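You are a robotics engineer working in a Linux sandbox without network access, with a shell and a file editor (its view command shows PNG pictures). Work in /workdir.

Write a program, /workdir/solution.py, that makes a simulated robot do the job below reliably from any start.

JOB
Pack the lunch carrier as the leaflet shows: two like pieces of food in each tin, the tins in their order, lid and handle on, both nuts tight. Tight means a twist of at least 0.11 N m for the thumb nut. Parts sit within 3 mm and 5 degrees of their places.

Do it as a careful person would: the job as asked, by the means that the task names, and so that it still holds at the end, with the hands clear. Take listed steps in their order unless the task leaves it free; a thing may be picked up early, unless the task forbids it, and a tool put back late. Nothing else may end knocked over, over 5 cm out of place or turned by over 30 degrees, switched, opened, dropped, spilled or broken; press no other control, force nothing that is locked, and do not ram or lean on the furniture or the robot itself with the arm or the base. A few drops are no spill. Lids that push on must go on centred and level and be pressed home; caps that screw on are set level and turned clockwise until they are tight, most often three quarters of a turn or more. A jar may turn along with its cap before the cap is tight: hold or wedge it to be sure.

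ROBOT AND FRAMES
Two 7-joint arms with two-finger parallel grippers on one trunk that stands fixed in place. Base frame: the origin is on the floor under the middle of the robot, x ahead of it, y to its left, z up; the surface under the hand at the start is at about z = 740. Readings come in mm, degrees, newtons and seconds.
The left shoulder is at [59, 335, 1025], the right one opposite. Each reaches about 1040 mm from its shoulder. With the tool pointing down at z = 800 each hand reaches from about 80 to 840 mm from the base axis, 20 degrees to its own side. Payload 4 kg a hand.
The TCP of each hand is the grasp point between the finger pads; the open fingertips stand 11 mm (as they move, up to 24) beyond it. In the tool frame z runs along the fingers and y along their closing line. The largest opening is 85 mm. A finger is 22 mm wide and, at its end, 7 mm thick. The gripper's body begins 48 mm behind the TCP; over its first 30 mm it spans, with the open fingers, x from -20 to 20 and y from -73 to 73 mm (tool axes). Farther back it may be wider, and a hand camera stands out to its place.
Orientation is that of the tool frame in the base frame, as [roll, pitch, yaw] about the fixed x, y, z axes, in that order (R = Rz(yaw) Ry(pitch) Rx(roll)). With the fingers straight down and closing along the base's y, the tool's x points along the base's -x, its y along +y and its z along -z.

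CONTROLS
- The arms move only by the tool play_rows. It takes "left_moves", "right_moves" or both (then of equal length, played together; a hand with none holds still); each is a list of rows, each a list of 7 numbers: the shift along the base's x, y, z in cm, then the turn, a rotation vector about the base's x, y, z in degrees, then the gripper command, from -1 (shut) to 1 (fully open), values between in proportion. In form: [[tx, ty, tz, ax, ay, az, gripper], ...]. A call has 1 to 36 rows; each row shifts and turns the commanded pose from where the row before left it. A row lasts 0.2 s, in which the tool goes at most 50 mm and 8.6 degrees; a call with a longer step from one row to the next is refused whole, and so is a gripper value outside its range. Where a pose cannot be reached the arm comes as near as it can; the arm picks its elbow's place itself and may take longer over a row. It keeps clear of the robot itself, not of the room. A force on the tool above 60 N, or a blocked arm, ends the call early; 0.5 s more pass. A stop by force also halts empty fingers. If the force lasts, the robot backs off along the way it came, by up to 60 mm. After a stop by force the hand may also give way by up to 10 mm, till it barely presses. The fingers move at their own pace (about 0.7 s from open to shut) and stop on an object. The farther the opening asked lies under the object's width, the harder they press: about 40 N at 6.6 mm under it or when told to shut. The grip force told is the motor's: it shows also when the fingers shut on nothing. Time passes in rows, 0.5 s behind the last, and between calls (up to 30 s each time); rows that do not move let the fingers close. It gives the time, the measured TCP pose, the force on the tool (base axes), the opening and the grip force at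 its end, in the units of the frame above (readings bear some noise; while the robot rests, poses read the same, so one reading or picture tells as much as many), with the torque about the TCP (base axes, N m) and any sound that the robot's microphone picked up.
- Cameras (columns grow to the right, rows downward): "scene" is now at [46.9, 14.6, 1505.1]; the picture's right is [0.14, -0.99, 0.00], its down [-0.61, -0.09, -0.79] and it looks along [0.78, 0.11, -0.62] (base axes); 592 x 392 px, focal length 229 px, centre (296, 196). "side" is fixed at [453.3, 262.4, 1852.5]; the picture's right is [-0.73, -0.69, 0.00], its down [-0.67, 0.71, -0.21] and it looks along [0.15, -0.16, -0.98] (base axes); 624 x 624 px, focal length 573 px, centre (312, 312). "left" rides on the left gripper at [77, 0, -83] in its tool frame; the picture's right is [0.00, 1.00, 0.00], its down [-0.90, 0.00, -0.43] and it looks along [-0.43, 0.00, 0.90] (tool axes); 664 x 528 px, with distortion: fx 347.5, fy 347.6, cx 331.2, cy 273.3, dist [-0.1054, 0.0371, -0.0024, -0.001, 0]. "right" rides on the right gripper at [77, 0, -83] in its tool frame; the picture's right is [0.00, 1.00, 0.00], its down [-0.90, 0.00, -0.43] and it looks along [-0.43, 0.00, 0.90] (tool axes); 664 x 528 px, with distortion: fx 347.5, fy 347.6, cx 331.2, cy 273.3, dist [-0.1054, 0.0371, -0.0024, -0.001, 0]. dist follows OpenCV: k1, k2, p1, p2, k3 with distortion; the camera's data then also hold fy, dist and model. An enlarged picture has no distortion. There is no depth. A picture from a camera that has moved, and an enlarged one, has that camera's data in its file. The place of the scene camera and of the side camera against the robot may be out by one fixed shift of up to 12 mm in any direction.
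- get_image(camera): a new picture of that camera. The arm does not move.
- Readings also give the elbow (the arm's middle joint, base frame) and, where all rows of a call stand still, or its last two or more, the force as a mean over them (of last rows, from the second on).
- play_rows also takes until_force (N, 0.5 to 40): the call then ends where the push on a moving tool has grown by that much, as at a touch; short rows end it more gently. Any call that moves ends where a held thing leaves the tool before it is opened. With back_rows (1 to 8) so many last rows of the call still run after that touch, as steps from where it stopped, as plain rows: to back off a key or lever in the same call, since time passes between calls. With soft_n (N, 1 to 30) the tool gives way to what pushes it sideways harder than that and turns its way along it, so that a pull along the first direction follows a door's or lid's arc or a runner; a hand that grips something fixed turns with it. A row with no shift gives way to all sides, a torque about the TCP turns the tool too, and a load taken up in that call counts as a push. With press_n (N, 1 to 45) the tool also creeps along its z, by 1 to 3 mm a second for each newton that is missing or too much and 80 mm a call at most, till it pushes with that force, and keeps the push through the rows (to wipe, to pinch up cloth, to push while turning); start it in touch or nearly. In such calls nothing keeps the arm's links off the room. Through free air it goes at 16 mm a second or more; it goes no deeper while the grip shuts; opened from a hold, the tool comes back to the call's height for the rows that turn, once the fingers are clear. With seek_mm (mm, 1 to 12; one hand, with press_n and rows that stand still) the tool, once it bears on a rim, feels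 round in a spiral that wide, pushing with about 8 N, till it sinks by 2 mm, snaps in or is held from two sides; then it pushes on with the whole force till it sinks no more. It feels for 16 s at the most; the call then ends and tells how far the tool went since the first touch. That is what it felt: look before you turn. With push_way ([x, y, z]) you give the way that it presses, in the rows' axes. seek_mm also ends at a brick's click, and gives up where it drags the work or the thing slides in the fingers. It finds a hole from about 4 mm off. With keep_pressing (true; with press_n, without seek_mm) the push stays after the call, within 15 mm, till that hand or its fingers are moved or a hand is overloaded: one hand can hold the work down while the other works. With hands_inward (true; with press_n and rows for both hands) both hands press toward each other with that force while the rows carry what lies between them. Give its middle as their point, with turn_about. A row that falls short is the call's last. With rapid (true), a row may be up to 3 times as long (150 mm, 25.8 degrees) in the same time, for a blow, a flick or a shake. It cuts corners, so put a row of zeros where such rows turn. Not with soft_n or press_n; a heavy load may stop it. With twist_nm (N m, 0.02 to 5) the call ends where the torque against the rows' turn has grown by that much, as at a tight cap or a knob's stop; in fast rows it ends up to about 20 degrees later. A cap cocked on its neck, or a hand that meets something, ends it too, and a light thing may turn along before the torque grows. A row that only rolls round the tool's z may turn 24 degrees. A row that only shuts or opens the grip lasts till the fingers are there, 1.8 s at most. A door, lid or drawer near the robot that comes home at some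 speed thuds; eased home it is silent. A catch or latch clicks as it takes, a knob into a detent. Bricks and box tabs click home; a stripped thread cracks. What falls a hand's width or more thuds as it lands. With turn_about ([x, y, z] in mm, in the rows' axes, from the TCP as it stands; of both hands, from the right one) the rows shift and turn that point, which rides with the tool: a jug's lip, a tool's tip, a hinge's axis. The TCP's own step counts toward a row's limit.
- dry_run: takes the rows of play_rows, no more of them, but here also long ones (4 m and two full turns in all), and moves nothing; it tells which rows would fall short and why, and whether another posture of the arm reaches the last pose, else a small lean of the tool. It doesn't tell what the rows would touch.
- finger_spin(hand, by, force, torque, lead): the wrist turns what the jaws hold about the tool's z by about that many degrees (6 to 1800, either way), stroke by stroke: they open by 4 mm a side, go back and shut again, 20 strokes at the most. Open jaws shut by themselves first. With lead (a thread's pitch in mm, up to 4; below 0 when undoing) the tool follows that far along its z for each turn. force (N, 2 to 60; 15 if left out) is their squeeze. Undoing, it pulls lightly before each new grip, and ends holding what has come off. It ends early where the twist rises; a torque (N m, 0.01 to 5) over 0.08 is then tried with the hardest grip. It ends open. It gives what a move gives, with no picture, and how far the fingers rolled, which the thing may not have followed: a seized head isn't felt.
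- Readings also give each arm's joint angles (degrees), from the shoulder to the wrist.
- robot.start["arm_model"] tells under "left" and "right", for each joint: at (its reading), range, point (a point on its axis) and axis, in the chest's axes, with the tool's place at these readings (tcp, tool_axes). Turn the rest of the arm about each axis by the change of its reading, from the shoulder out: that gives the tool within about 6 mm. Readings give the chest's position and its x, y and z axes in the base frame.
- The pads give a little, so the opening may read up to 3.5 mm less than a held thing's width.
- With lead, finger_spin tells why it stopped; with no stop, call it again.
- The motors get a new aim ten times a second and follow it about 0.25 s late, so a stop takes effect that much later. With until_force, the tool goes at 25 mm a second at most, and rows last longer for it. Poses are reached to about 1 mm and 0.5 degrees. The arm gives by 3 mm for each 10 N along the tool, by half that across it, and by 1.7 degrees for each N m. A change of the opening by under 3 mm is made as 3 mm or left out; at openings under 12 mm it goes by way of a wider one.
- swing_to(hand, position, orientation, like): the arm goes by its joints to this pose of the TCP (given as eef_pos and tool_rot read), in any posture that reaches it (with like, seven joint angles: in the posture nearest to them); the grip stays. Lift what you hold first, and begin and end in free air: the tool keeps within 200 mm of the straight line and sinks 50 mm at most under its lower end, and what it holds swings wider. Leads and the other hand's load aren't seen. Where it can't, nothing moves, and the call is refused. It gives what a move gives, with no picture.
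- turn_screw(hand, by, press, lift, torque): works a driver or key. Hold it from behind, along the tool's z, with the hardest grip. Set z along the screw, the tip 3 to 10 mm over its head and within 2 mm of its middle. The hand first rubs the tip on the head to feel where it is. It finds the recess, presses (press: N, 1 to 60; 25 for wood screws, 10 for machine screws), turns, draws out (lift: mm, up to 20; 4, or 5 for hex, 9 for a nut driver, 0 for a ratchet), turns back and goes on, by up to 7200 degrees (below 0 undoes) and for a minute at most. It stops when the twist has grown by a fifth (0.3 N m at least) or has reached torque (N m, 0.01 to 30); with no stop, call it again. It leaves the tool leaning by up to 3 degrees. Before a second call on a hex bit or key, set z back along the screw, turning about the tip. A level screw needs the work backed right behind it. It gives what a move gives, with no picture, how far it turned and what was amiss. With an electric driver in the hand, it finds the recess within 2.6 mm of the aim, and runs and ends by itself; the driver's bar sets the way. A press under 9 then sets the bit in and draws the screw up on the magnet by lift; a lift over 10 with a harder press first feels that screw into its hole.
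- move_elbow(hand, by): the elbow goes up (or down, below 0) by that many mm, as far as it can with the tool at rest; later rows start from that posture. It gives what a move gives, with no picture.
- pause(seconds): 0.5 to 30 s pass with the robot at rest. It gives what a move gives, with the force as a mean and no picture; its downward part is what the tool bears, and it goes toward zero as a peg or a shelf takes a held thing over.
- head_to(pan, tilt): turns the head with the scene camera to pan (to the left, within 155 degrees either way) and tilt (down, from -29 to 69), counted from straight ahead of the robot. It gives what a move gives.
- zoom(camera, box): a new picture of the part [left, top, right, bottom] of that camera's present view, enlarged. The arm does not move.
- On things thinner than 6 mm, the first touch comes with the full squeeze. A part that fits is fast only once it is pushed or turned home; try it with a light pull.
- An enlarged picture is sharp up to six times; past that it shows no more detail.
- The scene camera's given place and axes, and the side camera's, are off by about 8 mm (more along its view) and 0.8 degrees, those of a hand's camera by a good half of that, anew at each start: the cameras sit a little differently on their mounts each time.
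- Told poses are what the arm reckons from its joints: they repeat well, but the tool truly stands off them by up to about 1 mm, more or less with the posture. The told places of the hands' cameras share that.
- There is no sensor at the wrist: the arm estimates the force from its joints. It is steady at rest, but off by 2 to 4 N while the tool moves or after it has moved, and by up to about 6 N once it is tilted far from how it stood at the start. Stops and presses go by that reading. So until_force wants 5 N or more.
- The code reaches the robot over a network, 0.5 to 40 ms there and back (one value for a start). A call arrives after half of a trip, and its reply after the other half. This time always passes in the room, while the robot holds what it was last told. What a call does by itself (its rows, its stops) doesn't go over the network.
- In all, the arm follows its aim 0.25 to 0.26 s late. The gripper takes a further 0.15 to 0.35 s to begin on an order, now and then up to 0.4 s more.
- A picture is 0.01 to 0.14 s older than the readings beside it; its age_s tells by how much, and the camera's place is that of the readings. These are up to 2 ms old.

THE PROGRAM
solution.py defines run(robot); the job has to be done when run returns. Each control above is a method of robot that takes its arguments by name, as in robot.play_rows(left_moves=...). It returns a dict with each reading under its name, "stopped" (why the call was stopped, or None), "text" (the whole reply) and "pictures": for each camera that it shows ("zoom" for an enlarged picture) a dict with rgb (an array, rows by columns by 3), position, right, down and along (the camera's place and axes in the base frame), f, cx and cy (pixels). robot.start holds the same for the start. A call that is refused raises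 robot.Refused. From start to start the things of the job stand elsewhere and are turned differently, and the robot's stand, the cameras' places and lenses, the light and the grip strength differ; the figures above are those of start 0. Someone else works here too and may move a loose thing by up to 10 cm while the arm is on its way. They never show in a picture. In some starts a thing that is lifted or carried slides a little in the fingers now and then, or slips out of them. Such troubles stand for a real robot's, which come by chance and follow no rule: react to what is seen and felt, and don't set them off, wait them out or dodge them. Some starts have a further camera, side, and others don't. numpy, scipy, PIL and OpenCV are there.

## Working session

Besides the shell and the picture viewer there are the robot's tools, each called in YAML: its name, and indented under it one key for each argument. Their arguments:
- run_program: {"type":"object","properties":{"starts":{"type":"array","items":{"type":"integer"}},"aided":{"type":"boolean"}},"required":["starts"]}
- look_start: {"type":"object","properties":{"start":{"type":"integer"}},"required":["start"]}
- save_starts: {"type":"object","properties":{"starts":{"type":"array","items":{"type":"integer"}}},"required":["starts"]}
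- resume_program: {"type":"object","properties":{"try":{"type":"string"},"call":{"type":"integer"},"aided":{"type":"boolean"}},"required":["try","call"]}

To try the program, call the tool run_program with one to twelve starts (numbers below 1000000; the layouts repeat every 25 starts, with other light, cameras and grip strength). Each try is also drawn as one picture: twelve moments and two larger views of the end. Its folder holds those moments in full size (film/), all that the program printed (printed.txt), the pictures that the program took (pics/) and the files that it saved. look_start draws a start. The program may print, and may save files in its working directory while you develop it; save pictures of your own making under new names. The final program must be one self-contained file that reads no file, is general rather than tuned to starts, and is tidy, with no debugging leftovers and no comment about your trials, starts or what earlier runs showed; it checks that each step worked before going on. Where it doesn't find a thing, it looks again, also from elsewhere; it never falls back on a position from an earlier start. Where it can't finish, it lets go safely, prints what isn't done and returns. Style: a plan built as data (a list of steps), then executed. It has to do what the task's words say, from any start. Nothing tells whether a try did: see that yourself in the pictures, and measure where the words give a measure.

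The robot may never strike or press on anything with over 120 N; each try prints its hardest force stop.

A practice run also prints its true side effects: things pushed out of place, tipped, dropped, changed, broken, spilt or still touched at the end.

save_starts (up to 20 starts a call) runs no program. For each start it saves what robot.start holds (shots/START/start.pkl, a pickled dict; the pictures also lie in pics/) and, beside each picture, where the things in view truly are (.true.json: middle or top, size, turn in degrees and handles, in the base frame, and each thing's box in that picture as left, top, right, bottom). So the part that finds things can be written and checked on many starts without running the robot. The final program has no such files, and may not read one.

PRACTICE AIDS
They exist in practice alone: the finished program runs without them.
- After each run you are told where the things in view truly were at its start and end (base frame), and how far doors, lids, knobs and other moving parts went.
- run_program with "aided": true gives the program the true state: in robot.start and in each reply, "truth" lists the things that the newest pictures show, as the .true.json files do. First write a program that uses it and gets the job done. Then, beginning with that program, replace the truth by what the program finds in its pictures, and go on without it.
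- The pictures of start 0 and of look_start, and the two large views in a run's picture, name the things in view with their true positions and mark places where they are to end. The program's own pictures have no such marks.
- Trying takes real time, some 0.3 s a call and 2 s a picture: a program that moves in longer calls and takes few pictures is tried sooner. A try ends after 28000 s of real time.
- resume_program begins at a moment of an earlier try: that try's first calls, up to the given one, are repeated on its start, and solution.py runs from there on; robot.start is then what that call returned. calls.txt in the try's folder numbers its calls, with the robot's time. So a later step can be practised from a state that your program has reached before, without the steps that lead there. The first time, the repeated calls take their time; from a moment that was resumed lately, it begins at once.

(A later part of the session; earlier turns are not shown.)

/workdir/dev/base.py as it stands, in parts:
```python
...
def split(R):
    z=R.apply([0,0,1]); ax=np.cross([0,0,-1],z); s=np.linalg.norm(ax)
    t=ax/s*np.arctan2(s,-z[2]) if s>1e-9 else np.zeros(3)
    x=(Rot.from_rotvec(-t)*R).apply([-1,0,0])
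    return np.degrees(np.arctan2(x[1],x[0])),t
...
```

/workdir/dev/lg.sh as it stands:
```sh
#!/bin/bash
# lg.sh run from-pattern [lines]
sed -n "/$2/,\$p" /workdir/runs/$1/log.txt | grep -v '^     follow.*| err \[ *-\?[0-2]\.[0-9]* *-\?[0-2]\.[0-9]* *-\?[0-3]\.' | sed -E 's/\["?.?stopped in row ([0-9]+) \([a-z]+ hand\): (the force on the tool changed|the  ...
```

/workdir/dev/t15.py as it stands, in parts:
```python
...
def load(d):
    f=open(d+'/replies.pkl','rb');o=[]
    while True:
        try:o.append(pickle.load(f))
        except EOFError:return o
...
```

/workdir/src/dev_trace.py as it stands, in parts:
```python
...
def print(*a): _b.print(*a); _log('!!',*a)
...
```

```bash
cd /workdir && grep -l -i "broken" runs/*/printed.txt runs/*/calls.txt 2>/dev/null | head; ls dev | tr '\n' ' '; cat > dev/t34.py <<'E'
import pickle,numpy as np,sys,glob
rows=[]
for d in sorted(sum([glob.glob(f'/workdir/runs/{p}_start*') for p in sys.argv[1:]],[])):
    f=open(d+'/replies.pkl','rb');R=[]
    while True:
        try:R.append(pickle.load(f))
        except Exception:break
    truth=[]; last={'left':85,'right':85}
    for i,(n,name,k,o) in enumerate(R):
        if o.get('pictures') and o.get('truth'): truth=o['truth']
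        if name!='play_rows': continue
        h='left' if 'left_moves' in k else 'right'; g=(k[h+'_moves'][-1][6]+1)*42.5
        if 35<g<41.5 and last[h]>50:
            p=np.array(o[h+'_eef_pos']); ts=[t for t in truth if any(w in t['name'] for w in('vine','kibbeh','biscuit'))]
            if ts:
                t=min(ts,key=lambda t:np.linalg.norm(p[:2]-t['centre'][:2]))
                fs=[R[j][3][h+'_finger_force'] for j in range(i,min(i+4,len(R))) if h+'_finger_force' in R[j][3]]
                gs=[R[j][3][h+'_finger_gap'] for j in range(i,min(i+4,len(R))) if h+'_finger_force' in R[j][3]]
                yaw=np.radians(o[h+'_tool_rot'][2]); off=np.dot(t['centre'][:2]-p[:2],(-np.sin(yaw),np.cos(yaw)))
                rows.append((t['name'].split()[-1],round((t['yaw']-o[h+'_tool_rot'][2])%180),round(g,1),gs[0],gs[-1],fs[0],round(np.mean(fs[1:]),1),round(off,1),round(p[2]-t['foot_top_z'][0],1),'LEFT' if o['stopped'] else '',d[-11:]))
        last[h]=g
pickle.dump(rows,open('/tmp/rows.pkl','wb'))
for nm in('leaf','dome','biscuit'):
    r=[x for x in rows if x[0]==nm]; print(nm,len(r),'left',sum(bool(x[9]) for x in r))
    a=np.array([x[1:9] for x in r],float)
    for g in np.unique(a[:,1]): b=a[a[:,1]==g]; print('  order',g,len(b),'gap',np.percentile(b[:,3],[0,25,50,75,100]),'force',np.percentile(b[:,5],[0,10,25,50,75,100]).round(1))
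for x in sorted(x for x in rows if x[0]=='leaf'): print(*x[1:])
E
python3 dev/t34.py 029 032 028 | cut -c1-150
```

```text
ba.py base.py bias.py cal8_0.json cal8_10.json cal8_15.json cal8_23.json cal8_6.json cal_0_left_cam.json cal_0_left_tcp.json cal_4_left_cam.json cal_4_left_tcp.json cal_6_left_cam.json cal_6_left_tcp.json colours.pkl f0.png f1.png f2.png f2.py f3.png f3.py f4.png fing.json fit_fing.py fit_tin.py foodgr.py fp.pkl h0.png h1.png h2.png h3.png h4.png jj.py jo.py l0.png l1.png l2.png l3.png l4.png leaves.png lg.sh m1.png m2.png m3.png mont.py off.py res.pkl scenes0.png scenes1.png scenes2.png scr.py src_022 src_028 src_030 src_031 stack.py sub.py summ.py summ.txt t0.png t1.png t1.py t10.py t11.py t12.py t13.py t14.py t15.py t16.py t17.py t18.py t19.py t2.png t2.py t20.py t21.py t22.py t23.py t24.py t25.py t26.py t27.py t28.py t29.py t3.png t3.py t30.py t31.py t32.py t33.py t3b.py t4.png t4.py t5.png t5.py t6.png t6.py t7.png t7.py t8.png t8.py t9.py x_fall.py x_food.py x_food2.py x_food3.py x_food4.py x_mess.py xx.py leaf 96 left 21
  order 37.9 1 gap [38.1 38.1 38.1 38.1 38.1] force [0.9 0.9 0.9 0.9 0.9 0.9]
  order 38.8 11 gap [38.4  38.85 39.2  39.55 40.  ] force [0.5 1.  1.1 1.2 1.4 1.6]
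  order 39.7 84 gap [38.6 39.9 40.1 40.4 41.1] force [0.  0.5 0.8 1.1 1.4 2.3]
dome 588 left 0
  order 37.8 270 gap [40.4 55.9 56.3 56.4 56.9] force [ 2.   2.4  3.   3.6  4.  11.8]
  order 38.0 48 gap [40.3 40.7 40.8 40.9 41.2] force [ 5.8  7.1  7.9  8.6  9.8 12.5]
  order 38.2 270 gap [40.4 55.9 56.1 56.4 56.9] force [ 1.7  2.3  2.7  3.1  3.4 11.2]
biscuit 46 left 0
  order 39.6 46 gap [42.  42.2 42.4 42.5 42.6] force [ 4.1  5.2  5.9  7.1  7.7 10.7]
0 39.7 38.6 38.6 2.4 2.3 -0.4 23.5  /028_start0
1 39.7 40.2 40.2 0.9 1.1 -0.9 -33.4  /028_start0
2 39.7 40.6 40.6 1.2 1.0 -0.9 -35.4  /028_start0
3 39.7 39.2 39.2 1.5 1.9 -0.1 23.8  032_start52
16 38.8 40.0 40.0 1.9 1.2 0.0 23.9  032_start53
16 39.7 40.0 40.0 0.9 0.7 -0.1 23.6 LEFT 032_start53
18 38.8 39.5 39.5 2.0 1.2 -0.1 24.1  032_start51
18 39.7 40.0 40.0 0.4 0.6 -0.1 23.8 LEFT 032_start51
18 39.7 40.0 40.0 1.0 1.2 -0.7 25.1  029_start21
18 39.7 40.5 40.5 1.2 0.9 -0.1 23.8  029_start21
19 39.7 42.2 39.1 5.4 1.8 0.2 25.0 LEFT 029_start16
20 39.7 39.9 39.9 1.5 1.1 0.3 24.5 LEFT 032_start56
20 39.7 40.0 40.0 1.5 1.3 0.3 23.9  032_start58
22 39.7 39.6 39.6 1.5 1.2 -0.5 25.0  029_start24
22 39.7 39.9 39.9 1.4 1.2 1.2 25.3  032_start61
23 39.7 40.0 40.0 0.6 0.9 0.2 24.3 LEFT 029_start14
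23 39.7 40.4 40.4 1.3 0.8 0.2 24.3  029_start20
24 39.7 39.7 39.7 1.3 1.2 0.6 22.8  032_start59
24 39.7 40.3 40.3 1.1 1.0 -0.7 23.6  032_start60
25 39.7 40.5 40.5 0.7 1.3 0.3 23.4  029_start14
26 39.7 40.0 40.0 0.6 0.9 -1.2 23.8  029_start22
26 39.7 40.4 40.4 1.3 0.9 -0.6 24.8 LEFT 032_start55
28 39.7 39.2 39.2 1.6 1.6 0.3 23.9  029_start15
29 39.7 40.1 40.1 1.2 1.3 0.5 24.6  029_start13
29 39.7 40.2 40.2 0.7 0.8 0.3 24.2  032_start57
29 39.7 40.5 40.5 1.0 1.2 -0.5 23.9  029_start13
30 39.7 40.0 40.0 1.3 1.1 0.5 -36.2  /028_start3
30 39.7 40.5 40.0 1.0 1.2 -0.8 22.9  029_start17
30 39.7 40.5 40.5 1.0 1.2 1.2 23.3  029_start18
30 39.7 40.8 40.4 1.4 1.0 0.8 -36.4  /028_start3
31 39.7 40.4 40.0 1.6 1.0 2.0 23.8 LEFT /028_start3
31 39.7 40.5 40.5 1.4 1.1 -0.4 23.5  032_start54
34 39.7 40.5 40.5 1.5 1.4 0.6 -36.1  /028_start1
35 39.7 40.0 40.0 0.8 1.0 -0.1 -35.8 LEFT /028_start1
35 39.7 40.5 40.5 1.1 1.2 0.3 24.0  /028_start1
59 38.8 38.4 38.4 2.0 1.5 0.3 24.6  029_start16
59 39.7 49.0 40.3 0.1 0.7 0.4 24.3  029_start16
60 38.8 39.6 39.6 0.7 1.0 0.2 23.5 LEFT 032_start58
60 39.7 36.6 40.3 0.0 0.6 -0.1 24.5  032_start58
62 39.7 39.6 39.6 0.9 1.2 0.9 24.2  029_start24
63 39.7 39.1 39.1 1.6 1.8 0.1 -32.1  028_start10
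63 39.7 40.5 40.5 1.0 1.1 0.3 23.5  029_start14
63 39.7 47.6 39.6 1.3 1.2 -0.4 24.1 LEFT 029_start20
64 38.8 38.9 39.1 1.3 1.5 0.4 23.3  032_start60
64 39.7 39.0 39.0 1.5 1.6 0.6 23.4  032_start59
64 39.7 39.1 39.1 2.0 1.4 0.3 -34.6  028_start10
64 39.7 40.3 40.3 0.8 0.6 0.4 23.0 LEFT 032_start60
64 39.7 40.5 40.5 1.2 1.1 0.9 25.0  028_start10
66 39.7 40.0 39.6 1.8 1.3 -0.6 24.3  029_start22
66 39.7 40.4 40.4 1.0 0.7 0.2 23.7  032_start55
69 38.8 41.2 39.5 0.0 1.3 0.8 22.2 LEFT 029_start13
69 39.7 40.1 40.5 0.0 0.5 1.1 22.7  029_start13
70 38.8 38.7 38.7 1.0 1.2 -1.1 22.9  029_start17
70 39.7 40.5 40.5 0.1 0.4 -1.1 22.6 LEFT 029_start17
71 39.7 40.0 40.0 1.3 1.4 -1.3 23.8  032_start54
71 39.7 47.1 39.6 1.4 1.8 -0.2 23.2 LEFT 032_start53
73 39.7 33.7 41.1 8.6 0.0 0.6 24.2  /028_start1
73 39.7 39.6 39.6 0.6 0.5 1.0 22.3  /028_start1
73 39.7 40.3 40.3 0.7 1.2 -1.5 23.8  032_start51
73 39.7 40.8 40.8 0.4 0.8 1.1 24.8 LEFT 029_start21
80 39.7 40.0 40.0 1.2 0.5 -0.1 -36.8  /028_start1
124 39.7 40.6 40.2 1.0 0.9 0.8 -37.1  /028_start0
124 39.7 41.7 40.2 0.2 0.6 -1.8 -32.8  /028_start0
125 39.7 39.1 39.1 1.6 1.4 0.1 -34.0  /028_start6
125 39.7 40.0 40.0 1.9 1.3 0.6 24.9  /028_start6
125 39.7 40.6 40.6 1.5 1.6 -0.3 23.6  /028_start0
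125 39.7 49.6 40.5 0.5 2.2 0.1 23.4  032_start50
126 39.7 40.4 40.4 1.0 1.0 -0.6 -34.7  /028_start6
127 39.7 39.6 39.2 1.8 1.6 -0.3 24.6  028_start19
128 39.7 39.2 39.2 1.5 1.2 1.1 -34.1  028_start19
128 39.7 39.2 39.2 2.1 1.8 -0.4 -34.9  028_start19
128 39.7 40.3 40.3 1.5 1.6 0.4 23.8  032_start52
129 39.7 40.1 40.1 1.3 1.8 -0.9 -36.1  028_start10
129 39.7 40.5 40.5 1.3 1.5 0.6 24.2  028_start10
131 39.7 40.1 40.1 1.8 1.2 0.4 -34.5  028_start10
165 39.7 40.5 40.5 0.5 1.1 -0.4 23.2  032_start56
167 38.8 39.6 39.6 1.5 1.3 0.7 23.6  032_start61
167 39.7 39.2 39.2 1.3 1.5 -0.4 -34.9  028_start19
167 39.7 39.2 39.2 1.7 1.7 -0.4 -33.6  028_start19
167 39.7 40.0 40.0 1.5 0.8 0.3 24.2  028_start19
167 39.7 40.9 40.9 0.5 0.7 0.7 23.2 LEFT 032_start61
172 38.8 39.2 39.2 1.0 1.0 0.9 25.4  029_start15
172 39.7 41.1 40.0 0.0 0.5 0.8 25.7 LEFT 029_start15
173 38.8 38.9 38.9 1.9 1.6 0.1 23.7  029_start15
173 39.7 49.2 40.3 0.4 0.5 -0.0 23.3  029_start15
174 37.9 38.1 38.1 0.8 0.9 0.5 23.0  032_start57
174 38.8 38.5 38.8 0.1 0.5 0.5 22.8 LEFT 032_start57
174 39.7 39.9 40.2 0.1 0.3 0.6 23.2 LEFT 032_start57
175 39.7 40.1 40.1 1.6 1.5 0.2 23.6  029_start18
176 39.7 40.0 40.0 0.9 1.4 -0.1 -34.8  /028_start3
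176 39.7 40.4 40.4 1.0 0.7 0.6 24.3  /028_start3
176 39.7 40.4 40.4 1.5 0.8 1.2 -34.8  /028_start3
180 39.7 40.0 40.0 1.5 0.9 0.9 24.6  /028_start6
180 39.7 40.4 40.4 0.0 1.0 0.5 -34.2  /028_start6
180 39.7 40.4 40.4 0.1 0.5 -1.0 -33.7 LEFT /028_start6
180 39.7 41.2 40.5 4.0 1.1 -0.2 23.3 LEFT 032_start50
```

```bash
cd /workdir && for f in dev/x_food4.py dev/x_food3.py; do echo "--- $f"; cat $f | cut -c1-200 | head -32; done; ls runs | cut -c1-3 | uniq -c | tr '\n' ' '; for d in runs/02[3-7]_start*; do echo $d $(grep -c XX $d/log.txt); done 2>/dev/null | tr '\n' ' '
```

```text
--- dev/x_food4.py

def _sweep(p):
    b=p.bench
    things=[t for t in b.loose if t.kind in FOODS]
    plans=[(things[1],[38.2]*45,1),(things[4],[37.8]*45,1),(things[0],[39.7]*3,2),(things[3],[39.7]*3,2)]
    for thing,asks,mode in plans:
        up=4.4
        def choose():
            o=[]
            for arm in p.arms:
                g=thing.kind.grips[0]; c,t=way_in(arm,b,thing,g); o.append((c+2*arm.is_parked,arm,g,t))
            return min(o,key=lambda x:x[0])
        try:
            arm,tool=p.approach(thing,choose)
            arm.move(raised(tool,10))
            for _ in range(3):
                arm.feel(raised(tool,-14),force=5,step=2.5)
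                if arm.tool[2,3]<tool[2,3]:break
            z0=arm.tool[2,3]; tool=raised(tool,z0+up-tool[2,3])
            arm.move(tool); out=[]; last=None
            now=lambda:arm.link.readings['time_s']
            rd=lambda s:f"{arm.gap}/{arm.reading('finger_force')}{'!' if s else ''}"
            def where():
                arm.snap(); ts=[t for l in _R[0].truth.values() for t in l if norm(np.array(t['centre'][:2])-place_of(arm.tool)[:2])<15 and 'platter' not in t['name']]
                return f"(dz{arm.tool[2,3]-ts[0]['centre'][2]:.1f} t{ts[0]['tilt']})" if ts else '(?)'
            for i,ask in enumerate(asks):
                if ask!=last: out.append(f'\n    [{ask}]'); last=ask
                o=rd(not arm.set_jaws(ask))
                if mode==2 or i+1==len(asks):
                    for k in range(2): o+='>'+rd(arm.play([STILL]))
                    o+=where(); arm.move(raised(arm.tool,25),step=9)
                    for k in range(2 if mode==2 else 3):
--- dev/x_food3.py

def _sweep(p):
    b=p.bench
    things=[t for t in b.loose if t.kind in FOODS]
    plans=[(things[0],[40.2]*12+[39.3]*14+[38.4]*6,0),(things[3],[37.3]*10+[36.4]*10+[34.6]*10+[33]*8,0),(things[1],[41]*14,1),(things[4],[39.6]*20,0)]
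    for thing,asks,moving in plans:
        up=4.4
        def choose():
            o=[]
            for arm in p.arms:
                g=thing.kind.grips[0]; c,t=way_in(arm,b,thing,g); o.append((c+2*arm.is_parked,arm,g,t))
            return min(o,key=lambda x:x[0])
        try:
            arm,tool=p.approach(thing,choose)
            arm.feel(raised(tool,4),raised(tool,-14),force=5,step=2.5)
            z0=arm.tool[2,3]; tool=raised(tool,z0+up-tool[2,3])
            arm.move(tool); out=[]; last=None
            now=lambda:arm.link.readings['time_s']
            rd=lambda s:f"{arm.gap}/{arm.reading('finger_force')}{'!' if s else ''}"
            for i,ask in enumerate(asks):
                if ask!=last: out.append(f'\n    [{ask}]'); last=ask
                t0=now()
                if moving:
                    arm.opening=ask; o=''
                    for k in range(5): o+=rd(arm.play([[0,0,0.3*(-1)**k,0,0,0]]))+'>'
                else:
                    o=rd(not arm.set_jaws(ask))+('*' if now()-t0>1.95 else '')+'>'
                    s=arm.play([[0,0,7,0,0,0],[0,0,7,0,0,0]]); o+=rd(s)
                    if i+1==len(asks) or asks[i+1]!=ask:
                        arm.snap(); ts=[t for l in _R[0].truth.values() for t in l if norm(np.array(t['centre'][:2])-place_of(tool)[:2])<15 and 'platter' not in t['name']]
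                        o+=f"(z{ts[0]['foot_top_z']} {ts[0].get('size')})" if ts else '(?)'
                    arm.play(arm.rows([raised(tool,0.5)],7,5))
      1 003       1 004       1 005       1 006       3 007       5 008       1 009       1 010       1 011       1 012       1 013       1 014       1 015       1 016       1 017       1 018       1 019      10 020       4 021       4 022      10 023       6 024       8 025       3 026       8 027       6 028      10 029       6 030       8 031      12 032 runs/023_start1 0 runs/023_start10 0 runs/023_start11 0 runs/023_start2 0 runs/023_start4 0 runs/023_start5 0 runs/023_start6 0 runs/023_start7 0 runs/023_start8 0 runs/023_start9 0 runs/024_start1 66 runs/024_start10 76 runs/024_start2 92 runs/024_start4 79 runs/024_start5 80 runs/024_start6 65 runs/025_start0 6 runs/025_start1 6 runs/025_start10 6 runs/025_start2 6 runs/025_start3 6 runs/025_start4 6 runs/025_start5 6 runs/025_start6 6 runs/026_start2 1 runs/026_start5 1 runs/026_start6 1 runs/027_start0 4 runs/027_start1 4 runs/027_start10 4 runs/027_start19 4 runs/027_start2 4 runs/027_start26 4 runs/027_start5 4 runs/027_start6 4 
```

```bash
cd /workdir && sed -n '/XX/,$p' runs/026_start2/log.txt | grep -v "^  #\|^     [a-z]" | cut -c1-420 | head -14; for s in 0 1; do sed -n '/XX/,$p' runs/025_start$s/log.txt | grep -v "^  #\|^     [a-z]" | cut -c1-330 | head -16; done; grep XX runs/024_start1/log.txt | grep -i vine | cut -c1-200 | head -24
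```

```text
XX dry False ['stopped', 'text', 'every row is in reach', 'truth', 'pictures'] every row is in reach
Traceback (most recent call last):
  File "solution.py", line 1714, in run
    try: _run(_R[0])
         ~~~~^^^^^^^
  File "solution.py", line 1647, in run
    step.action(packer, *step.arguments)
    ~~~~~~~~~~~^^^^^^^^^^^^^^^^^^^^^^^^^
  File "solution.py", line 1709, in act
    _P[0]=p; _log(f'== {step.title} #{_R[0].n} t{_R[0].t} cpu{_time.process_time():.0f}'); return step.action(p,*a)
                                                                                                  ~~~~~~~~~~~^^^^^^
  File "solution.py", line 1742, in _sweep
    out.append((round(r['time_s']-t0,1),r[s+'_finger_gap'],r[s+'_finger_force']))
                      ~^^^^^^^^^^
XX ('vine', 'C', [645, -94], [(37.1, 3.9, True, 36.7, 3.9, True, False), (35.1, 6.5, True, 35.1, 6.8, True, False), (36.3, 4.8, True, 36.3, 4.9, True, False), (35.1, 6.2, True, 35.1, 6.5, True, False), (35.5, 1.2, False, 35.9, 2.2, True, False), (35.9, 1.5, True, 35.9, 1.5, False, False), (34.7, 2.3, True, 34.7, 1.7, True, False
XX ('kibb', 'A', [645, -169], [(42.1, 2.7, True, 42.1, 3.3, True, False), (42.1, 3.9, True, 42.1, 3.7, True, False), (44.1, 0.1, False, 41.3, 0.0, True, False), (41.3, 0.0, True, 41.3, 0.1, True, False), (41.3, 0.0, True, 41.3, 0.1, True, False), (41.3, 0.1, True, 41.3, 0.1, True, False), (41.3, 0.1, True, 41.3, 0.1, True, False
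XX ('bisc', 'B', [575, -169], [(42.1, 8.2, True, 42.1, 8.4, True, False), (42.1, 7.9, True, 42.1, 8.0, True, False), (42.1, 7.7, True, 42.1, 7.3, True, False), (42.1, 7.9, True, 42.1, 7.9, True, False), (42.1, 7.7, True, 42.1, 8.1, True, False), (42.1, 7.8, True, 42.1, 7.6, True, False), (42.1, 7.9, True, 42.1, 8.1, True, False)
XX ('vine', 'A', [575, -244], [(39.8, 2.1, True, 39.4, 1.2, True, False), (38.2, 2.1, True, 38.2, 2.3, True, False), (39.4, 2.1, True, 38.6, 1.8, True, False), (39.4, 2.0, True, 39.4, 1.6, True, False), (38.6, 2.2, True, 38.6, 1.8, True, False), (39.4, 1.7, True, 39.4, 1.4, True, False), (38.2, 3.1, True, 38.2, 2.8, True, False)
XX ('kibb', 'B', [575, -94], [(41.3, 6.7, True, 41.3, 7.1, True, False), (41.3, 7.1, True, 41.0, 6.8, True, False), (41.0, 9.2, True, 41.0, 9.2, True, False), (41.0, 8.8, True, 41.0, 8.8, True, False), (41.0, 7.5, True, 41.0, 7.6, True, False), (41.0, 8.6, True, 41.0, 8.4, True, False), (41.0, 9.3, True, 41.0, 9.4, True, False),
XX ('bisc', 'C', [645, -244], [(42.5, 10.0, True, 42.5, 9.6, True, False), (42.5, 8.2, True, 42.5, 7.7, True, False), (42.5, 11.2, True, 42.1, 8.0, True, False), (42.5, 7.9, True, 42.5, 7.3, True, False), (42.5, 9.3, True, 42.5, 8.4, True, False), (42.5, 7.8, True, 42.5, 8.0, True, False), (42.5, 11.1, True, 42.5, 10.9, True, Fa
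!! The lunch carrier is packed.
== end #555 t797.1 cpu14
XX ('vine', 'C', [629, -31], [(36.7, 4.3, True, 35.5, 0.4, False, False), (36.0, 0.4, True, 36.0, 0.9, True, False), (41.1, 1.4, False, 36.0, 0.9, True, False), (36.4, 0.8, True, 36.0, 1.1, True, False), (36.0, 0.5, False, 36.0, 0.6, True, False), (36.0, 0.4, False, 36.0, 0.7, True, False), (34.9, 1.8, True, 34.3, 1.3, True, Fal
XX ('kibb', 'A', [627, -105], [(44.9, 0.1, False, 41.7, 1.0, True, False), (41.7, 0.4, True, 41.7, 0.6, True, False), (41.1, 1.5, True, 41.1, 2.3, True, False), (41.7, 0.9, True, 41.7, 1.0, True, False), (41.7, 0.1, True, 41.7, 0.2, True, False), (41.7, 0.5, True, 41.7, 0.3, True, False), (41.1, 1.7, True, 41.1, 1.7, True, False
XX ('bisc', 'B', [557, -103], [(42.0, 6.9, True, 42.0, 6.3, True, False), (42.0, 7.0, True, 42.0, 7.3, True, False), (42.0, 7.3, True, 42.0, 7.0, True, False), (42.0, 6.5, True, 42.0, 6.6, True, False), (42.0, 6.8, True, 42.0, 6.7, True, False), (42.0, 7.5, True, 42.0, 7.0, True, False), (42.0, 7.3, True, 42.0, 7.1, True, False)
XX ('vine', 'A', [555, -178], [(39.3, 1.9, True, 39.3, 1.5, True, False), (37.2, 20.1, True, 39.3, 2.2, False, False), (38.8, 1.0, True, 38.4, 1.1, True, False), (38.8, 1.3, True, 38.8, 0.5, True, False), (41.1, 0.5, True, 38.8, 0.5, False, False), (38.8, 0.6, False, 38.8, 0.1, True, False), (38.8, 0.7, False, 38.8, 0.8, True, F
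XX ('kibb', 'B', [560, -28], [(41.1, 7.8, True, 41.1, 8.0, True, False), (41.1, 8.2, True, 41.1, 6.7, True, False), (41.1, 7.0, True, 41.1, 7.6, True, False), (41.1, 7.4, True, 41.1, 7.2, True, False), (41.1, 6.9, True, 41.1, 6.4, True, False), (41.1, 6.8, True, 41.1, 7.6, True, False), (41.1, 7.5, True, 41.1, 7.0, True, False),
XX ('bisc', 'C', [625, -180], [(42.3, 8.1, True, 42.3, 7.5, True, False), (42.3, 8.1, True, 42.3, 7.6, True, False), (42.3, 6.6, True, 42.3, 7.0, True, False), (42.0, 6.9, True, 42.0, 7.3, True, False), (42.3, 6.3, True, 42.3, 6.8, True, False), (42.0, 7.3, True, 42.0, 6.2, True, False), (42.0, 7.5, True, 42.0, 7.1, True, False)
!! The lunch carrier is packed.
== end #556 t809.1 cpu14
XX vine up4.3 z764.0/768.0/768.1 ask41.5 41.7/0.6 41.7/0.5 
XX vine up4.3 z764.0/768.5/768.9 ask41.0 40.0/1.7 40.0/1.1 
XX vine up4.3 z764.0/768.7/769.0 ask40.6 41.1/0.6 41.1/0.4 
XX vine up4.3 z764.0/768.5/768.8 ask40.1 40.5/1.6 40.5/1.6 
XX vine up4.3 z764.0/767.8/767.3 ask39.7 40.5/0.2! 40.5/0.6 
XX vine up4.3 z764.0/769.2/769.4 ask39.2 39.6/0.7 39.6/0.9 
XX vine up4.3 z764.0/768.6/769.0 ask38.8 39.3/1.7 39.3/0.7 
XX vine up4.3 z764.0/768.3/768.5 ask38.3 38.8/1.6 38.8/1.3 
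XX vine up4.3 z764.0/767.4/768.6 ask37.9 34.0/17.0 39.3/0.1! 
XX vine up5.8 z763.3/768.7/769.0 ask41.5 41.7/0.5 41.7/0.2 
XX vine up5.8 z763.3/769.1/769.1 ask41.0 41.7/0.9 41.7/0.2 
XX vine up5.8 z763.3/769.0/769.2 ask40.6 41.1/0.8 40.8/0.7 
XX vine up5.8 z763.3/768.7/769.1 ask40.1 40.5/0.6 40.5/1.1 
XX vine up5.8 z763.3/769.3/769.1 ask39.7 40.5/0.2! 40.5/0.5 
XX vine up5.8 z763.3/769.1/769.2 ask39.2 39.6/0.8 39.6/0.8 
XX vine up5.8 z763.3/768.5/768.9 ask38.8 39.3/1.6 39.3/1.7 
XX vine up5.8 z763.3/768.8/768.6 ask38.3 39.3/0.1! 39.3/0.9 
XX vine up5.8 z763.3/769.0/769.3 ask37.9 38.4/0.5 38.4/0.8 
XX vine up5.8 z763.3/769.0/769.4 ask37.4 38.1/1.6 38.1/1.9 
XX vine up5.8 z763.3/769.5/769.8 ask37.0 37.6/2.1 37.6/1.7 
XX vine up5.8 z763.3/769.4/769.9 ask36.5 37.2/2.2 37.2/1.8 
XX vine up5.8 z763.3/769.9/770.3 ask36.1 36.7/2.3 36.7/2.3 
XX vine up5.8 z763.3/768.9/769.4 ask35.6 36.4/2.3 36.4/2.4 
XX vine up5.8 z763.3/769.4/770.0 ask35.2 36.4/3.4 36.4/2.7 
```

```bash
cd /workdir && sed -n '32,50p' dev/x_food4.py | cut -c1-200; for d in runs/027_start*; do echo $d; sed -n '/XX/,$p' $d/log.txt | grep -v "^  #\|^     [a-z]" | grep -A3 -i "XX.*vine" | grep "\[" | cut -c1-330 | head -4; done
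```

```text
                    for k in range(2 if mode==2 else 3):
                        hi=raised(tool,60); 
                        arm.move(hi,pose((-40,100,0))@hi); arm.move(turned(hi,(0,0,25))); arm.move(hi); arm.play([STILL]*15)
                    o+='>>'+rd(0)+where()
                    arm.move(raised(tool,10)); arm.feel(raised(tool,0.5),force=6)
                out.append(o)
                arm.opening=56
                arm.play([STILL,*arm.rows([tool],5,5)])
            _log('XX',thing.name[:4],[round(float(v)) for v in place_of(thing.frame)[:2]],' '.join(out))
            arm.move(raised(tool,60))
        except Trouble as e: _log('XX trouble',e,' '.join(out)); p.recover()
Bench.confirm.__globals__['looks_like0']=looks_like
def looks_like(kind,views,frame):
    return _sys._getframe(1).f_code.co_name=='confirm' or looks_like0(kind,views,frame)
PLAN=[PLAN[0],_step(Step('sweep',_sweep))]
runs/027_start0
XX vine [575, -244] 
    [40.2] 41.0/1.7>41.0/1.3 39.8/1.7>39.8/1.9 41.0/1.5>41.0/1.2 40.6/0.0!>41.0/0.1 39.4/1.8>38.6/0.8 39.4/1.4>39.4/1.2 39.4/1.2>38.6/1.2 39.4/1.6>38.6/0.9 39.4/1.8>39.4/1.1 39.4/1.5>38.6/1.3 39.4/1.6>39.4/1.0 41.0/0.5>41.0/0.5(z[758.0, 780.0] [43.0, 43.0, 22.0]) 
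    [39.3] 40.2/0.3!>40.2/1.0 39.8/0.9>39.4/0.6 39.8/1.1>39.8/0.8 40.2/0.6>39.8/0.7 38.2/1.7>38.2/1.1 39.8/1.9>39.8/0.9 39.8/0.6>39.8/0.4 37.8/2.1>37.8/2.1 39.8/0.0!*>40.2/0.2 37.8/1.6>37.8/1.4 38.2/2.2>37.8/1.3 37.8/1.8>37.8/1.5 40.2/0.5>40.2/0.2 37.8/1.5>37.8/1.5(z[758.0, 780.0] [43.0, 43.0, 22.0]) 
    [38.4] 39.4/0.5!*>39.4/0.6 38.2/1.1>38.2/0.1 38.6/1.0>38.6/0.5 39.4/0.7>38.6/0.2 39.4/0.1!>39.4/0.1 38.6/0.8>38.2/0.6(z[758.0, 780.0] [43.0, 43.0, 22.0])
runs/027_start1
XX vine [630, -30] 
    [40.2] 40.8/1.2>40.8/1.0 40.8/1.0>40.8/1.0 40.5/0.1!*>40.8/0.3 40.8/0.2>40.8/0.0 40.8/1.0>40.8/0.7 40.8/0.1>41.1/0.6 40.5/0.7>40.5/0.7 40.5/0.9>40.5/0.7 40.5/0.4>40.5/0.6 40.8/0.4>40.5/0.4 40.8/0.8>40.8/0.1 40.8/0.3>40.8/0.1(z[758.0, 780.0] [43.0, 43.0, 22.0]) 
    [39.3] 39.6/0.3!*>39.6/0.5 38.1/1.7>38.1/1.2 40.0/1.1>40.0/0.0 40.0/0.6>40.0/0.0 39.3/0.9>39.3/0.4 39.6/0.8>39.6/0.4 39.6/1.0>39.6/0.4 39.6/0.5>39.6/0.4 40.0/0.7>40.0/0.5 40.0/0.3>40.0/0.4 38.1/1.4>38.1/1.3 40.0/0.2>40.0/0.2 40.0/0.6>40.0/0.5 39.3/0.3>39.3/0.6(z[758.0, 779.0] [43.0, 43.0, 22.0]) 
    [38.4] 38.8/1.5>38.8/1.1 39.3/0.5>38.8/0.4 37.6/2.0>37.6/1.2 38.8/0.7>38.4/1.0 38.8/0.9>38.8/0.7 38.8/1.3>38.8/0.1(z[758.0, 780.0] [43.0, 43.0, 22.0])
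runs/027_start10
XX vine [603, -12] 
    [40.2] 40.5/1.3>40.5/0.8 40.5/1.2>40.5/0.3 40.8/1.2>41.5/0.9 39.4/1.8>39.4/1.6 40.8/1.3>40.8/1.1 39.1/1.4>39.1/1.6 40.5/0.9>40.5/1.1 40.8/1.0>40.8/0.6 38.8/2.2>38.8/1.9 40.5/0.5!>40.8/0.3 38.8/1.4>39.1/1.9 39.1/2.2>39.1/1.1(z[759.0, 780.0] [43.0, 43.0, 22.0]) 
    [39.3] 38.8/2.3>38.8/2.0 38.8/1.8>38.8/1.9 40.5/0.0!*>39.4/0.1 38.8/1.8>38.8/1.4 39.4/0.9>39.4/1.0 39.4/0.5!>39.4/0.9 40.1/0.8>40.1/0.7 38.4/1.1>38.4/1.8 39.4/0.5>39.4/1.1 40.1/0.4!>40.1/0.6 39.4/0.8>39.4/1.1 39.4/1.0>39.4/0.9 38.4/1.7>38.4/1.0 39.4/0.4>39.4/1.0(z[758.0, 779.0] [43.0, 43.0, 22.0]) 
    [38.4] 38.8/1.4>38.8/1.5 32.3/10.8>39.4/0.1! 38.1/2.4>38.1/2.0 38.8/0.5>38.8/1.5 37.7/2.0>38.1/1.7 38.8/1.2>38.8/0.9(z[759.0, 780.0] [43.0, 43.0, 22.0])
runs/027_start19
XX vine [582, 69] 
    [40.2] 40.5/0.2>40.5/0.7 39.2/1.1>39.2/1.4 40.0/1.0>40.0/1.0 40.5/1.1>40.5/0.8 40.5/0.2>40.5/0.5 39.2/1.2>39.2/1.3 40.5/1.3>40.5/1.2 40.5/1.1>40.5/0.4 39.2/1.0>39.2/1.4 40.5/0.1>40.5/0.7 40.5/0.4>40.5/1.0 40.7/1.0>40.5/0.7(z[758.0, 779.0] [43.0, 43.0, 22.0]) 
    [39.3] 39.6/0.0!*>40.0/0.0 38.1/1.3>38.1/0.5 40.0/0.5>40.0/0.1 38.1/1.4>38.1/1.0 40.0/0.6>40.0/0.6 40.0/0.8>40.0/0.5 39.2/0.9>39.2/0.3 39.2/1.2>39.2/0.6 39.6/0.1>39.6/0.1 39.6/0.5>39.6/0.9 39.6/1.1>39.6/0.7 40.0/0.6>40.0/0.2 40.0/0.1>40.0/0.6 39.2/0.4>39.2/0.7(z[757.0, 779.0] [43.0, 43.0, 22.0]) 
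    [38.4] 38.5/0.7>38.5/1.1 38.7/0.8>38.7/0.7 37.2/2.0>37.6/1.0 38.5/0.8>38.5/0.5 38.7/0.4>38.7/0.8 37.6/1.7>37.6/0.9(z[758.0, 780.0] [43.0, 43.0, 22.0])
runs/027_start2
XX vine [609, -108] 
    [40.2] 40.5/1.3>40.5/0.5 40.8/1.0>40.8/0.2 40.8/0.2!*>40.8/0.9 40.8/0.8>39.9/0.1! 40.5/0.6>40.5/0.6 40.8/0.6>40.8/0.6 41.1/0.3!>40.8/0.5 40.5/0.9>40.5/1.3 40.8/0.8>40.8/1.1 39.9/0.1!*>40.5/0.6 40.8/0.7>40.8/0.6 47.7/1.8!*>40.8/0.5(z[758.0, 780.0] [43.0, 43.0, 22.0]) 
    [39.3] 40.5/1.4>39.9/1.5 39.9/1.2*>39.9/1.1 40.8/2.3!*>39.9/1.1 39.6/1.1>39.6/1.1 39.9/1.1>39.9/1.0 39.9/1.3>39.6/0.9 40.5/1.8>39.9/1.6 39.9/1.5>39.6/1.3 39.9/1.2>39.9/0.7 39.9/1.7>39.6/1.2 39.9/1.3>39.9/0.6 39.9/0.9>39.9/1.0 40.5/0.8>39.3/0.7! 40.8/1.9>39.9/0.9(z[755.0, 776.0] [43.0, 43.0, 22.0]) 
    [38.4] 39.6/1.7>39.6/1.1 39.3/1.9>39.3/1.8 39.6/1.7*>39.6/1.3 39.3/1.3>39.3/1.1 40.5/1.1!*>36.3/0.0 39.6/2.7>39.3/1.4(z[755.0, 776.0] [43.0, 43.0, 22.0])
runs/027_start26
XX vine [629, -31] 
    [40.2] 40.4/0.2>40.4/0.1 40.4/0.2>40.4/0.1 40.4/0.0>40.4/0.2 40.4/0.0>40.4/0.0 40.4/0.0>40.4/0.0 40.0/0.0>40.4/0.2 40.0/0.1>40.0/0.1 40.0/0.0>40.0/0.1 40.0/0.0>40.0/0.1 40.0/0.1>40.0/0.1 40.0/0.1>40.0/0.1 40.0/0.0>40.0/0.0(z[744.0, 765.0] [43.0, 43.0, 22.0]) 
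    [39.3] 39.2/0.1>39.2/0.1 39.2/0.0>39.2/0.0 39.2/0.1>39.2/0.0 39.2/0.0>39.2/0.0 39.2/0.0>39.2/0.0 39.2/0.1>39.2/0.1 39.2/0.0>39.2/0.0 39.2/0.0>39.2/0.0 39.2/0.1>39.2/0.0 39.2/0.0>39.2/0.1 39.2/0.1>39.2/0.0 39.2/0.0>39.2/0.1 39.2/0.1>39.2/0.0 39.2/0.1>39.2/0.1(z[744.0, 765.0] [43.0, 43.0, 22.0]) 
    [38.4] 38.0/0.0>38.0/0.1 38.0/0.1>38.0/0.0 38.0/0.0>38.0/0.0 38.0/0.1>38.0/0.2 38.0/0.0>38.0/0.1 38.0/0.0>38.0/0.1(z[744.0, 765.0] [43.0, 43.0, 22.0])
runs/027_start5
XX vine [569, -179] 
    [40.2] 40.8/1.0>40.8/0.6 40.0/1.8>40.0/2.0 40.0/1.7>40.0/0.6 40.8/0.4!*>40.8/1.0 40.0/2.2>39.6/1.7 40.8/1.2>40.8/0.9 40.0/1.0>40.0/1.4 40.8/1.1!*>40.8/0.3 39.6/1.5>39.6/1.3 40.5/0.8!*>40.8/0.9 43.2/0.0*>40.8/0.5! 47.3/1.7!>40.5/1.6(z[758.0, 779.0] [43.0, 43.0, 22.0]) 
    [39.3] 40.0/1.3>40.0/1.0 39.6/2.2>39.6/1.2 40.0/1.0>40.0/1.0 39.6/1.5>39.6/1.3 40.0/1.6>40.0/1.2 39.6/1.5>39.6/1.9 40.0/1.3>40.0/1.3 42.3/1.7!*>39.6/1.4 40.0/1.0>40.0/1.4 39.6/1.4>39.3/1.4 40.0/1.6>40.0/0.7 39.6/0.9>39.6/1.4 40.0/1.1>40.0/1.3 39.6/1.9>39.6/1.4(z[758.0, 779.0] [43.0, 43.0, 22.0]) 
    [38.4] 39.3/2.2>39.3/1.7 38.1/13.7>47.9/0.0! 42.3/3.2*>39.3/1.6 38.8/2.4>38.8/2.1 39.3/2.0>39.3/2.3 39.3/2.5>39.3/1.1(z[758.0, 780.0] [43.0, 43.0, 22.0])
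runs/027_start6
XX vine [645, 5] 
    [40.2] 40.4/1.2>40.4/0.6 40.8/1.2>40.8/0.9 39.6/1.9>39.6/1.7 40.8/0.8>40.4/1.0 39.6/1.4>39.6/1.1 40.8/0.8>40.8/0.3 39.6/1.5>39.6/1.1 40.4/1.1>40.4/0.7 40.8/1.3>40.8/0.9 39.6/1.3>39.6/1.2 40.4/0.4>40.4/0.7 39.1/1.4>39.1/1.6(z[758.0, 780.0] [43.0, 43.0, 22.0]) 
    [39.3] 39.6/1.3>39.6/0.8 39.6/1.0>39.6/1.3 38.9/2.5>38.9/1.3 39.1/2.0>39.1/1.6 39.1/1.5>39.1/1.0 39.6/1.2>39.6/1.0 39.1/1.6>39.1/0.6 39.6/0.4!>39.6/0.5 37.9/1.5>37.9/1.4 37.9/1.6>37.9/1.4 39.1/0.8!>39.1/0.7 39.1/0.1>39.1/0.2 39.6/1.0>39.6/0.6 39.6/1.0>39.6/0.6(z[758.0, 779.0] [43.0, 43.0, 22.0]) 
    [38.4] 37.9/0.9>37.9/0.8 37.6/1.8>37.6/1.3 37.6/1.4>37.6/1.2 38.4/1.0>38.4/0.8 38.9/0.9>38.9/1.0 37.6/1.2>37.6/1.1(z[758.0, 780.0] [43.0, 43.0, 22.0])
```

```bash
cd /workdir && grep -B22 "!! draw" runs/032_start52/log.txt | grep -v follow | cut -c1-170 | sed -E 's/ +/ /g' | head -24; echo; dev/lg.sh 032_start50 "== draw" 60 | grep -v "follow <l\|follow tin\|follow nut\|follow lid" | head -50
```

```text
 #54 l 95.3 n12 [512.6 129.9 812.1] [-179.9 -21.7 -30.2] [ 0. -0.7 1.4] Tz 0.04 g 42.2 0.0 j7 -22.8 
 approach nut_sh v1 q0.92 [518.2 126.2 740. ] y150.0 t0.0 d[-0.5 0.5 0. ][-0. -0. -0.] | err [-0.8 0.2 0. ] yaw -38.0 ttilt 0
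 approach nut_sh v2 q0.94 [518.2 126.4 740. ] y150.0 t0.0 d[ 0.1 -0.1 -0. ][-0. -0. -0.] | err [-0.8 0.4 0. ] yaw -38.0 ttilt 0
 #56 l 98.3 n12 [512.6 130. 768.1] [-180. -22.3 -30.1] [ 0.9 -2. 0.9] Tz 0.15 g 42.2 0.1 j7 -24.0 {'until_force': 7} 
 #57 l 99.8 n2 [512.5 130. 768.2] [-180. -22.4 -30.1] [ 0.9 -2. 1.1] Tz 0.16 g 20.0 0.1 j7 -24.0 
 #58 l 100.6 n1 [512.5 130. 768.3] [-180. -22.4 -30.1] [ 0.9 -2. 1.1] Tz 0.16 g 20.0 0.0 j7 -24.0 
 #59 l 101.3 n1 [512.5 130. 768.3] [-180. -22.4 -30.1] [ 1. -2. 1.] Tz 0.15 g 20.0 0.0 j7 -24.0 
 #60 l 102.0 n1 [512.5 130. 768.3] [-180. -22.4 -30.1] [ 0.9 -2. 1.1] Tz 0.14 g 20.0 0.0 j7 -24.0 
 #61 l 103.6 n2 [512.5 130. 768.3] [-180. -22.4 -30.1] [ 0.9 -2. 1.1] Tz 0.15 g 42.2 0.1 j7 -24.0 
 #62 l 105.1 n2 [512.6 130. 768.3] [-180. -22.4 -30.1] [ 0.8 -2. 1. ] Tz 0.15 g 18.9 0.0 j7 -24.0 
 #63 l 105.8 n1 [512.6 130. 768.3] [-180. -22.4 -30.1] [ 0.8 -2. 1. ] Tz 0.16 g 18.9 0.0 j7 -24.0 
 #64 l 106.6 n1 [512.6 130. 768.3] [-180. -22.4 -30.1] [ 0.8 -1.9 1. ] Tz 0.13 g 18.9 0.0 j7 -24.0 
 #65 l 107.3 n1 [512.6 130. 768.3] [-180. -22.4 -30.1] [ 0.8 -2. 1. ] Tz 0.15 g 18.9 0.1 j7 -24.0 
 #66 l 108.9 n2 [512.6 130. 768.3] [-180. -22.4 -30.1] [ 0.8 -1.9 1. ] Tz 0.17 g 42.2 0.1 j7 -24.0 
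 #67 l 110.2 n2 [512.6 130. 768.3] [-180. -22.4 -30.1] [ 0.8 -2. 1. ] Tz 0.15 g 18.1 0.0 j7 -24.0 
 #68 l 110.9 n1 [512.6 130. 768.3] [-180. -22.4 -30.1] [ 0.9 -2. 1. ] Tz 0.16 g 18.1 0.1 j7 -24.0 
 #69 l 111.7 n1 [512.6 130. 768.3] [-180. -22.4 -30.1] [ 0.8 -1.9 1.1] Tz 0.15 g 18.1 0.2 j7 -24.0 
 #70 l 112.4 n1 [512.6 130. 768.3] [-180. -22.4 -30.1] [ 0.9 -2. 1.1] Tz 0.17 g 18.1 0.0 j7 -24.0 
 #71 l 113.7 n2 [512.6 130. 768.3] [-180. -22.4 -30.1] [ 0.9 -1.9 1.1] Tz 0.16 g 42.2 0.0 j7 -24.0 
!! draw the carrier near: the fingers did not close on the nut

== draw the carrier near #50 t85.0 cpu14
 #51 l 86.6 n2 [ 682.4 106.9 1000.5] [-179.8 0.4 -90.4] [0.7 0.7 0.3] g 20.0 0.1 
 #52 l 90.4 n14 [554.6 106.2 999.5] [179.9 -22.1 -30.1] [ 1.1 0.2 -0.2] g 42.0 0.0 
 #54 l 93.4 n12 [613. 71.8 812.1] [179.9 -21.9 -29.7] [2.4 0.6 1.7] g 42.0 0.0 
 approach nut_sh v1 q0.92 [619. 68.4 740. ] y150.0 t0.0 d[-0.1 0.4 0 ][0 0 0] | err [ 0 0.4 0 ] yaw -13.0 ttilt 0
 approach nut_sh v2 q0.94 [619. 68.5 740. ] y150.0 t0.0 d[ 0 -0.1 0 ][ 0 0 0] | err [ 0 0.5 0 ] yaw -13.0 ttilt 0
 #56 l 96.3 n12 [614.9 71.7 768.3] [179.9 -21.9 -29.7] [ 1.4 -0.5 1. ] g 42.0 0.0 uf7 
 #57 l 98.3 n2 [614.9 71.6 768.1] [179.9 -21.9 -30.1] [ 1.4 -0.4 0.7] g 23.9 18.2 
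 #58 l 99.0 n1 [614.9 71.6 768.1] [179.9 -21.9 -30.1] [ 1.4 -0.4 0.7] g 23.9 17.8 
 #59 l 99.7 n1 [614.9 71.6 768.1] [179.9 -21.9 -30.1] [ 1.4 -0.4 0.6] g 23.9 18.5 
 #60 l 100.4 n1 [614.9 71.6 768.1] [179.9 -21.9 -30.1] [ 1.4 -0.5 0.4] g 23.9 18.2 
 #61 l 101.7 n4 [614.3 71.6 793.4] [179.9 -21.9 -30.1] [ 0.3 0.3 -2.7] g 23.9 18.8 
 look nut_sh v1 q0.76 [618.8 69. 765.5] y150.0 t0.2 d[-0.1 0 0.2][ 0 -0.1 0 ] | err [-0.2 0 1. ] yaw -14.0 ttilt 1
 look nut_sh v1 q0.77 [618. 69.4 765.2] y150.0 t3.0 d[-0.1 0 -0.1][0. 0.1 0 ] | err [-0.6 0.2 0.7] yaw -14.0 ttilt 1
 #63 l 105.9 n18 [665.2 249.6 787.9] [-180. -22. -0.1] [1.7 0.1 0.1] g 23.9 18.0 
 look nut_sh v1 q0.71 [670.5 249.7 759.9] y-179.9 t0.1 d[-0.1 0 0.1][ 0 -0.1 0 ] | err [-0.5 -0.3 -0.1] yaw -13.9 ttilt 1
 look nut_sh v1 q0.73 [669.4 249.6 760.8] y-179.9 t5.7 d[ 0.1 0 -0.5][0 0.2 0 ] | err [-0.8 -0.4 0.8] yaw -13.9 ttilt 1
 #65 l 108.1 n8 [664.8 250. 768.1] [180. -22.1 -0.1] [0.5 1. 4.5] g 23.9 18.0 uf6 
 #66 l 109.4 n2 [664.9 250. 765.8] [180. -22. -0.1] [1.6 0.6 1. ] g 33.2 0.1 
 #67 l 112.0 n8 [ 664.4 249.9 1000.8] [180. -22. -0.1] [ 2. 0.4 -0.6] g 33.2 0.1 
 #68 l 116.1 n18 [679.7 97.9 999.2] [179.8 0 -90.5] [ 1.1 1.3 -0.2] g 30.4 0.1 
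 #70 l 118.9 n11 [677.1 101.1 827.7] [-179.7 0.1 -91. ] [ 1.2 0.2 -0.7] g 30.4 0.0 
 approach shape v1 q0.84 [736.2 100.4 739.7] y89.3 t0.0 d[ 0.1 -0.4 0 ][0 0 0.1] | err [ 1.2 0.4 -0.3] yaw 0.3 ttilt 0
 approach shape v2 q0.74 [736.1 100.4 739.8] y89.4 t0.0 d[0 0.1 0.1][0 0 0.] | err [ 1.1 0.4 -0.2] yaw 0.4 ttilt 0
 #72 l 122.0 n12 [677.8 101.3 783.4] [179.9 0 -90.5] [ 1.7 -0.3 0.4] g 30.4 0.1 uf7 
 #73 l 123.5 n2 [677.7 101.2 783.3] [179.9 0 -90.6] [ 1.5 -0.7 0.3] g 4.3 35.2 
 #74 l 124.2 n1 [677.7 101.2 783.3] [179.9 0 -90.6] [ 1.3 -0.3 0.2] g 4.3 35.4 
 #75 l 124.9 n1 [677.7 101.2 783.3] [179.9 0 -90.6] [ 1.3 -0.5 0.5] g 4.3 35.0 
 #76 l 125.7 n1 [677.7 101.2 783.3] [179.9 0 -90.6] [ 1.1 -0.3 0.3] g 4.3 35.0 
 #77 l 127.8 n26 [659. 103.7 783.6] [179.9 -0.1 -94.4] [-2.4 1.7 1.9] g 4.3 35.1 uf15 STOP8 the force on the tool changed
 #78 l 129.1 n2 [660.3 103. 782.5] [179.8 -0.1 -95.2] [-0.1 0.1 0.7] g 20.0 0.1 
 #79 l 132.0 n12 [ 674.2 89.6 1000.4] [179.8 -0.1 -95.1] [ 0.7 0.5 -0.4] g 20.0 0.0 
 #81 l 134.7 n6 [677.2 91.4 999.8] [-179.9 0 -94. ] [ 0.6 0.3 -0.2] g 30.0 0.0 
 #83 l 137.6 n11 [658.8 103.7 827.3] [-179.9 0 -94. ] [ 1.1 0 -0.8] g 30.0 0.1 
 approach shape v1 q0.84 [717.2 99.5 739.5] y86.3 t0.0 d[-0.2 -0.2 -0.3][0 0 0.4] | err [ 1.2 -0.5 -0.5] yaw 0.3 ttilt 0
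 approach shape v2 q0.74 [717.2 99.6 739.5] y86.3 t0.0 d[0.1 0 0. ][0 0 0] | err [ 1.2 -0.4 -0.5] yaw 0.3 ttilt 0
 #85 l 140.7 n12 [658.6 104. 783.4] [-179.9 0 -94. ] [ 0.3 -0.5 0.1] g 30.0 0.1 uf7 
 #86 l 142.2 n2 [658.6 103.9 783.4] [-179.9 0 -94.1] [ 0.3 -1. 0.3] g 4.3 34.7 
 #87 l 142.9 n1 [658.6 104.1 783.4] [180. 0 -94.] [ 0.3 -1. 0.1] g 4.3 35.1 
 #88 l 143.6 n1 [658.7 104.1 783.4] [180. 0 -94.] [ 0.2 -0.4 0 ] g 4.3 35.4 
 #89 l 144.3 n1 [658.6 104.1 783.4] [180. 0 -94.] [ 0.2 -0.9 0.2] g 4.3 35.1 
 #90 l 146.7 n26 [636.6 106.3 783.6] [-179.8 0.2 -98.1] [0. 0 1.2] g 4.3 34.9 uf15 STOP9 the force on the tool changed
 #91 l 148.2 n2 [637.1 105.3 782.6] [179.7 0 -98.5] [ 1.5 -0.5 0.9] g 20.0 0.1 
 #92 l 151.3 n12 [ 670.7 81.9 1000.2] [179.9 0 -98.5] [ 0.4 0.1 -0.9] g 20.0 0.1 
 #94 l 154.0 n6 [ 673.8 82.1 1000.4] [179.9 0 -97. ] [ 1.1 0.3 -0.5] g 30.0 0.0 
 #96 l 157.1 n11 [635.2 106. 826.5] [-180. 0.1 -97.5] [0. 1.3 1. ] g 30.0 0.1 
 approach shape v1 q0.85 [694.4 98.4 739.6] y82.9 t0.0 d[-0.2 -0.1 -0.2][0 0 0.3] | err [ 1.4 0.4 -0.4] yaw -0.1 ttilt 0
 approach shape v2 q0.78 [694.4 98.5 739.7] y82.8 t0.0 d[0.1 0 0. ][0 0 -0.1] | err [ 1.4 0.5 -0.3] yaw -0.2 ttilt 0
 #98 l 160.0 n11 [637.2 105.9 783.5] [-179.9 -0.2 -97.1] [1.5 0.5 1.5] g 30.0 0.1 uf7 
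 #99 l 161.5 n2 [636.6 105.9 783.5] [-180. -0.2 -97.2] [0.6 0.1 1. ] g 4.3 35.4 
```

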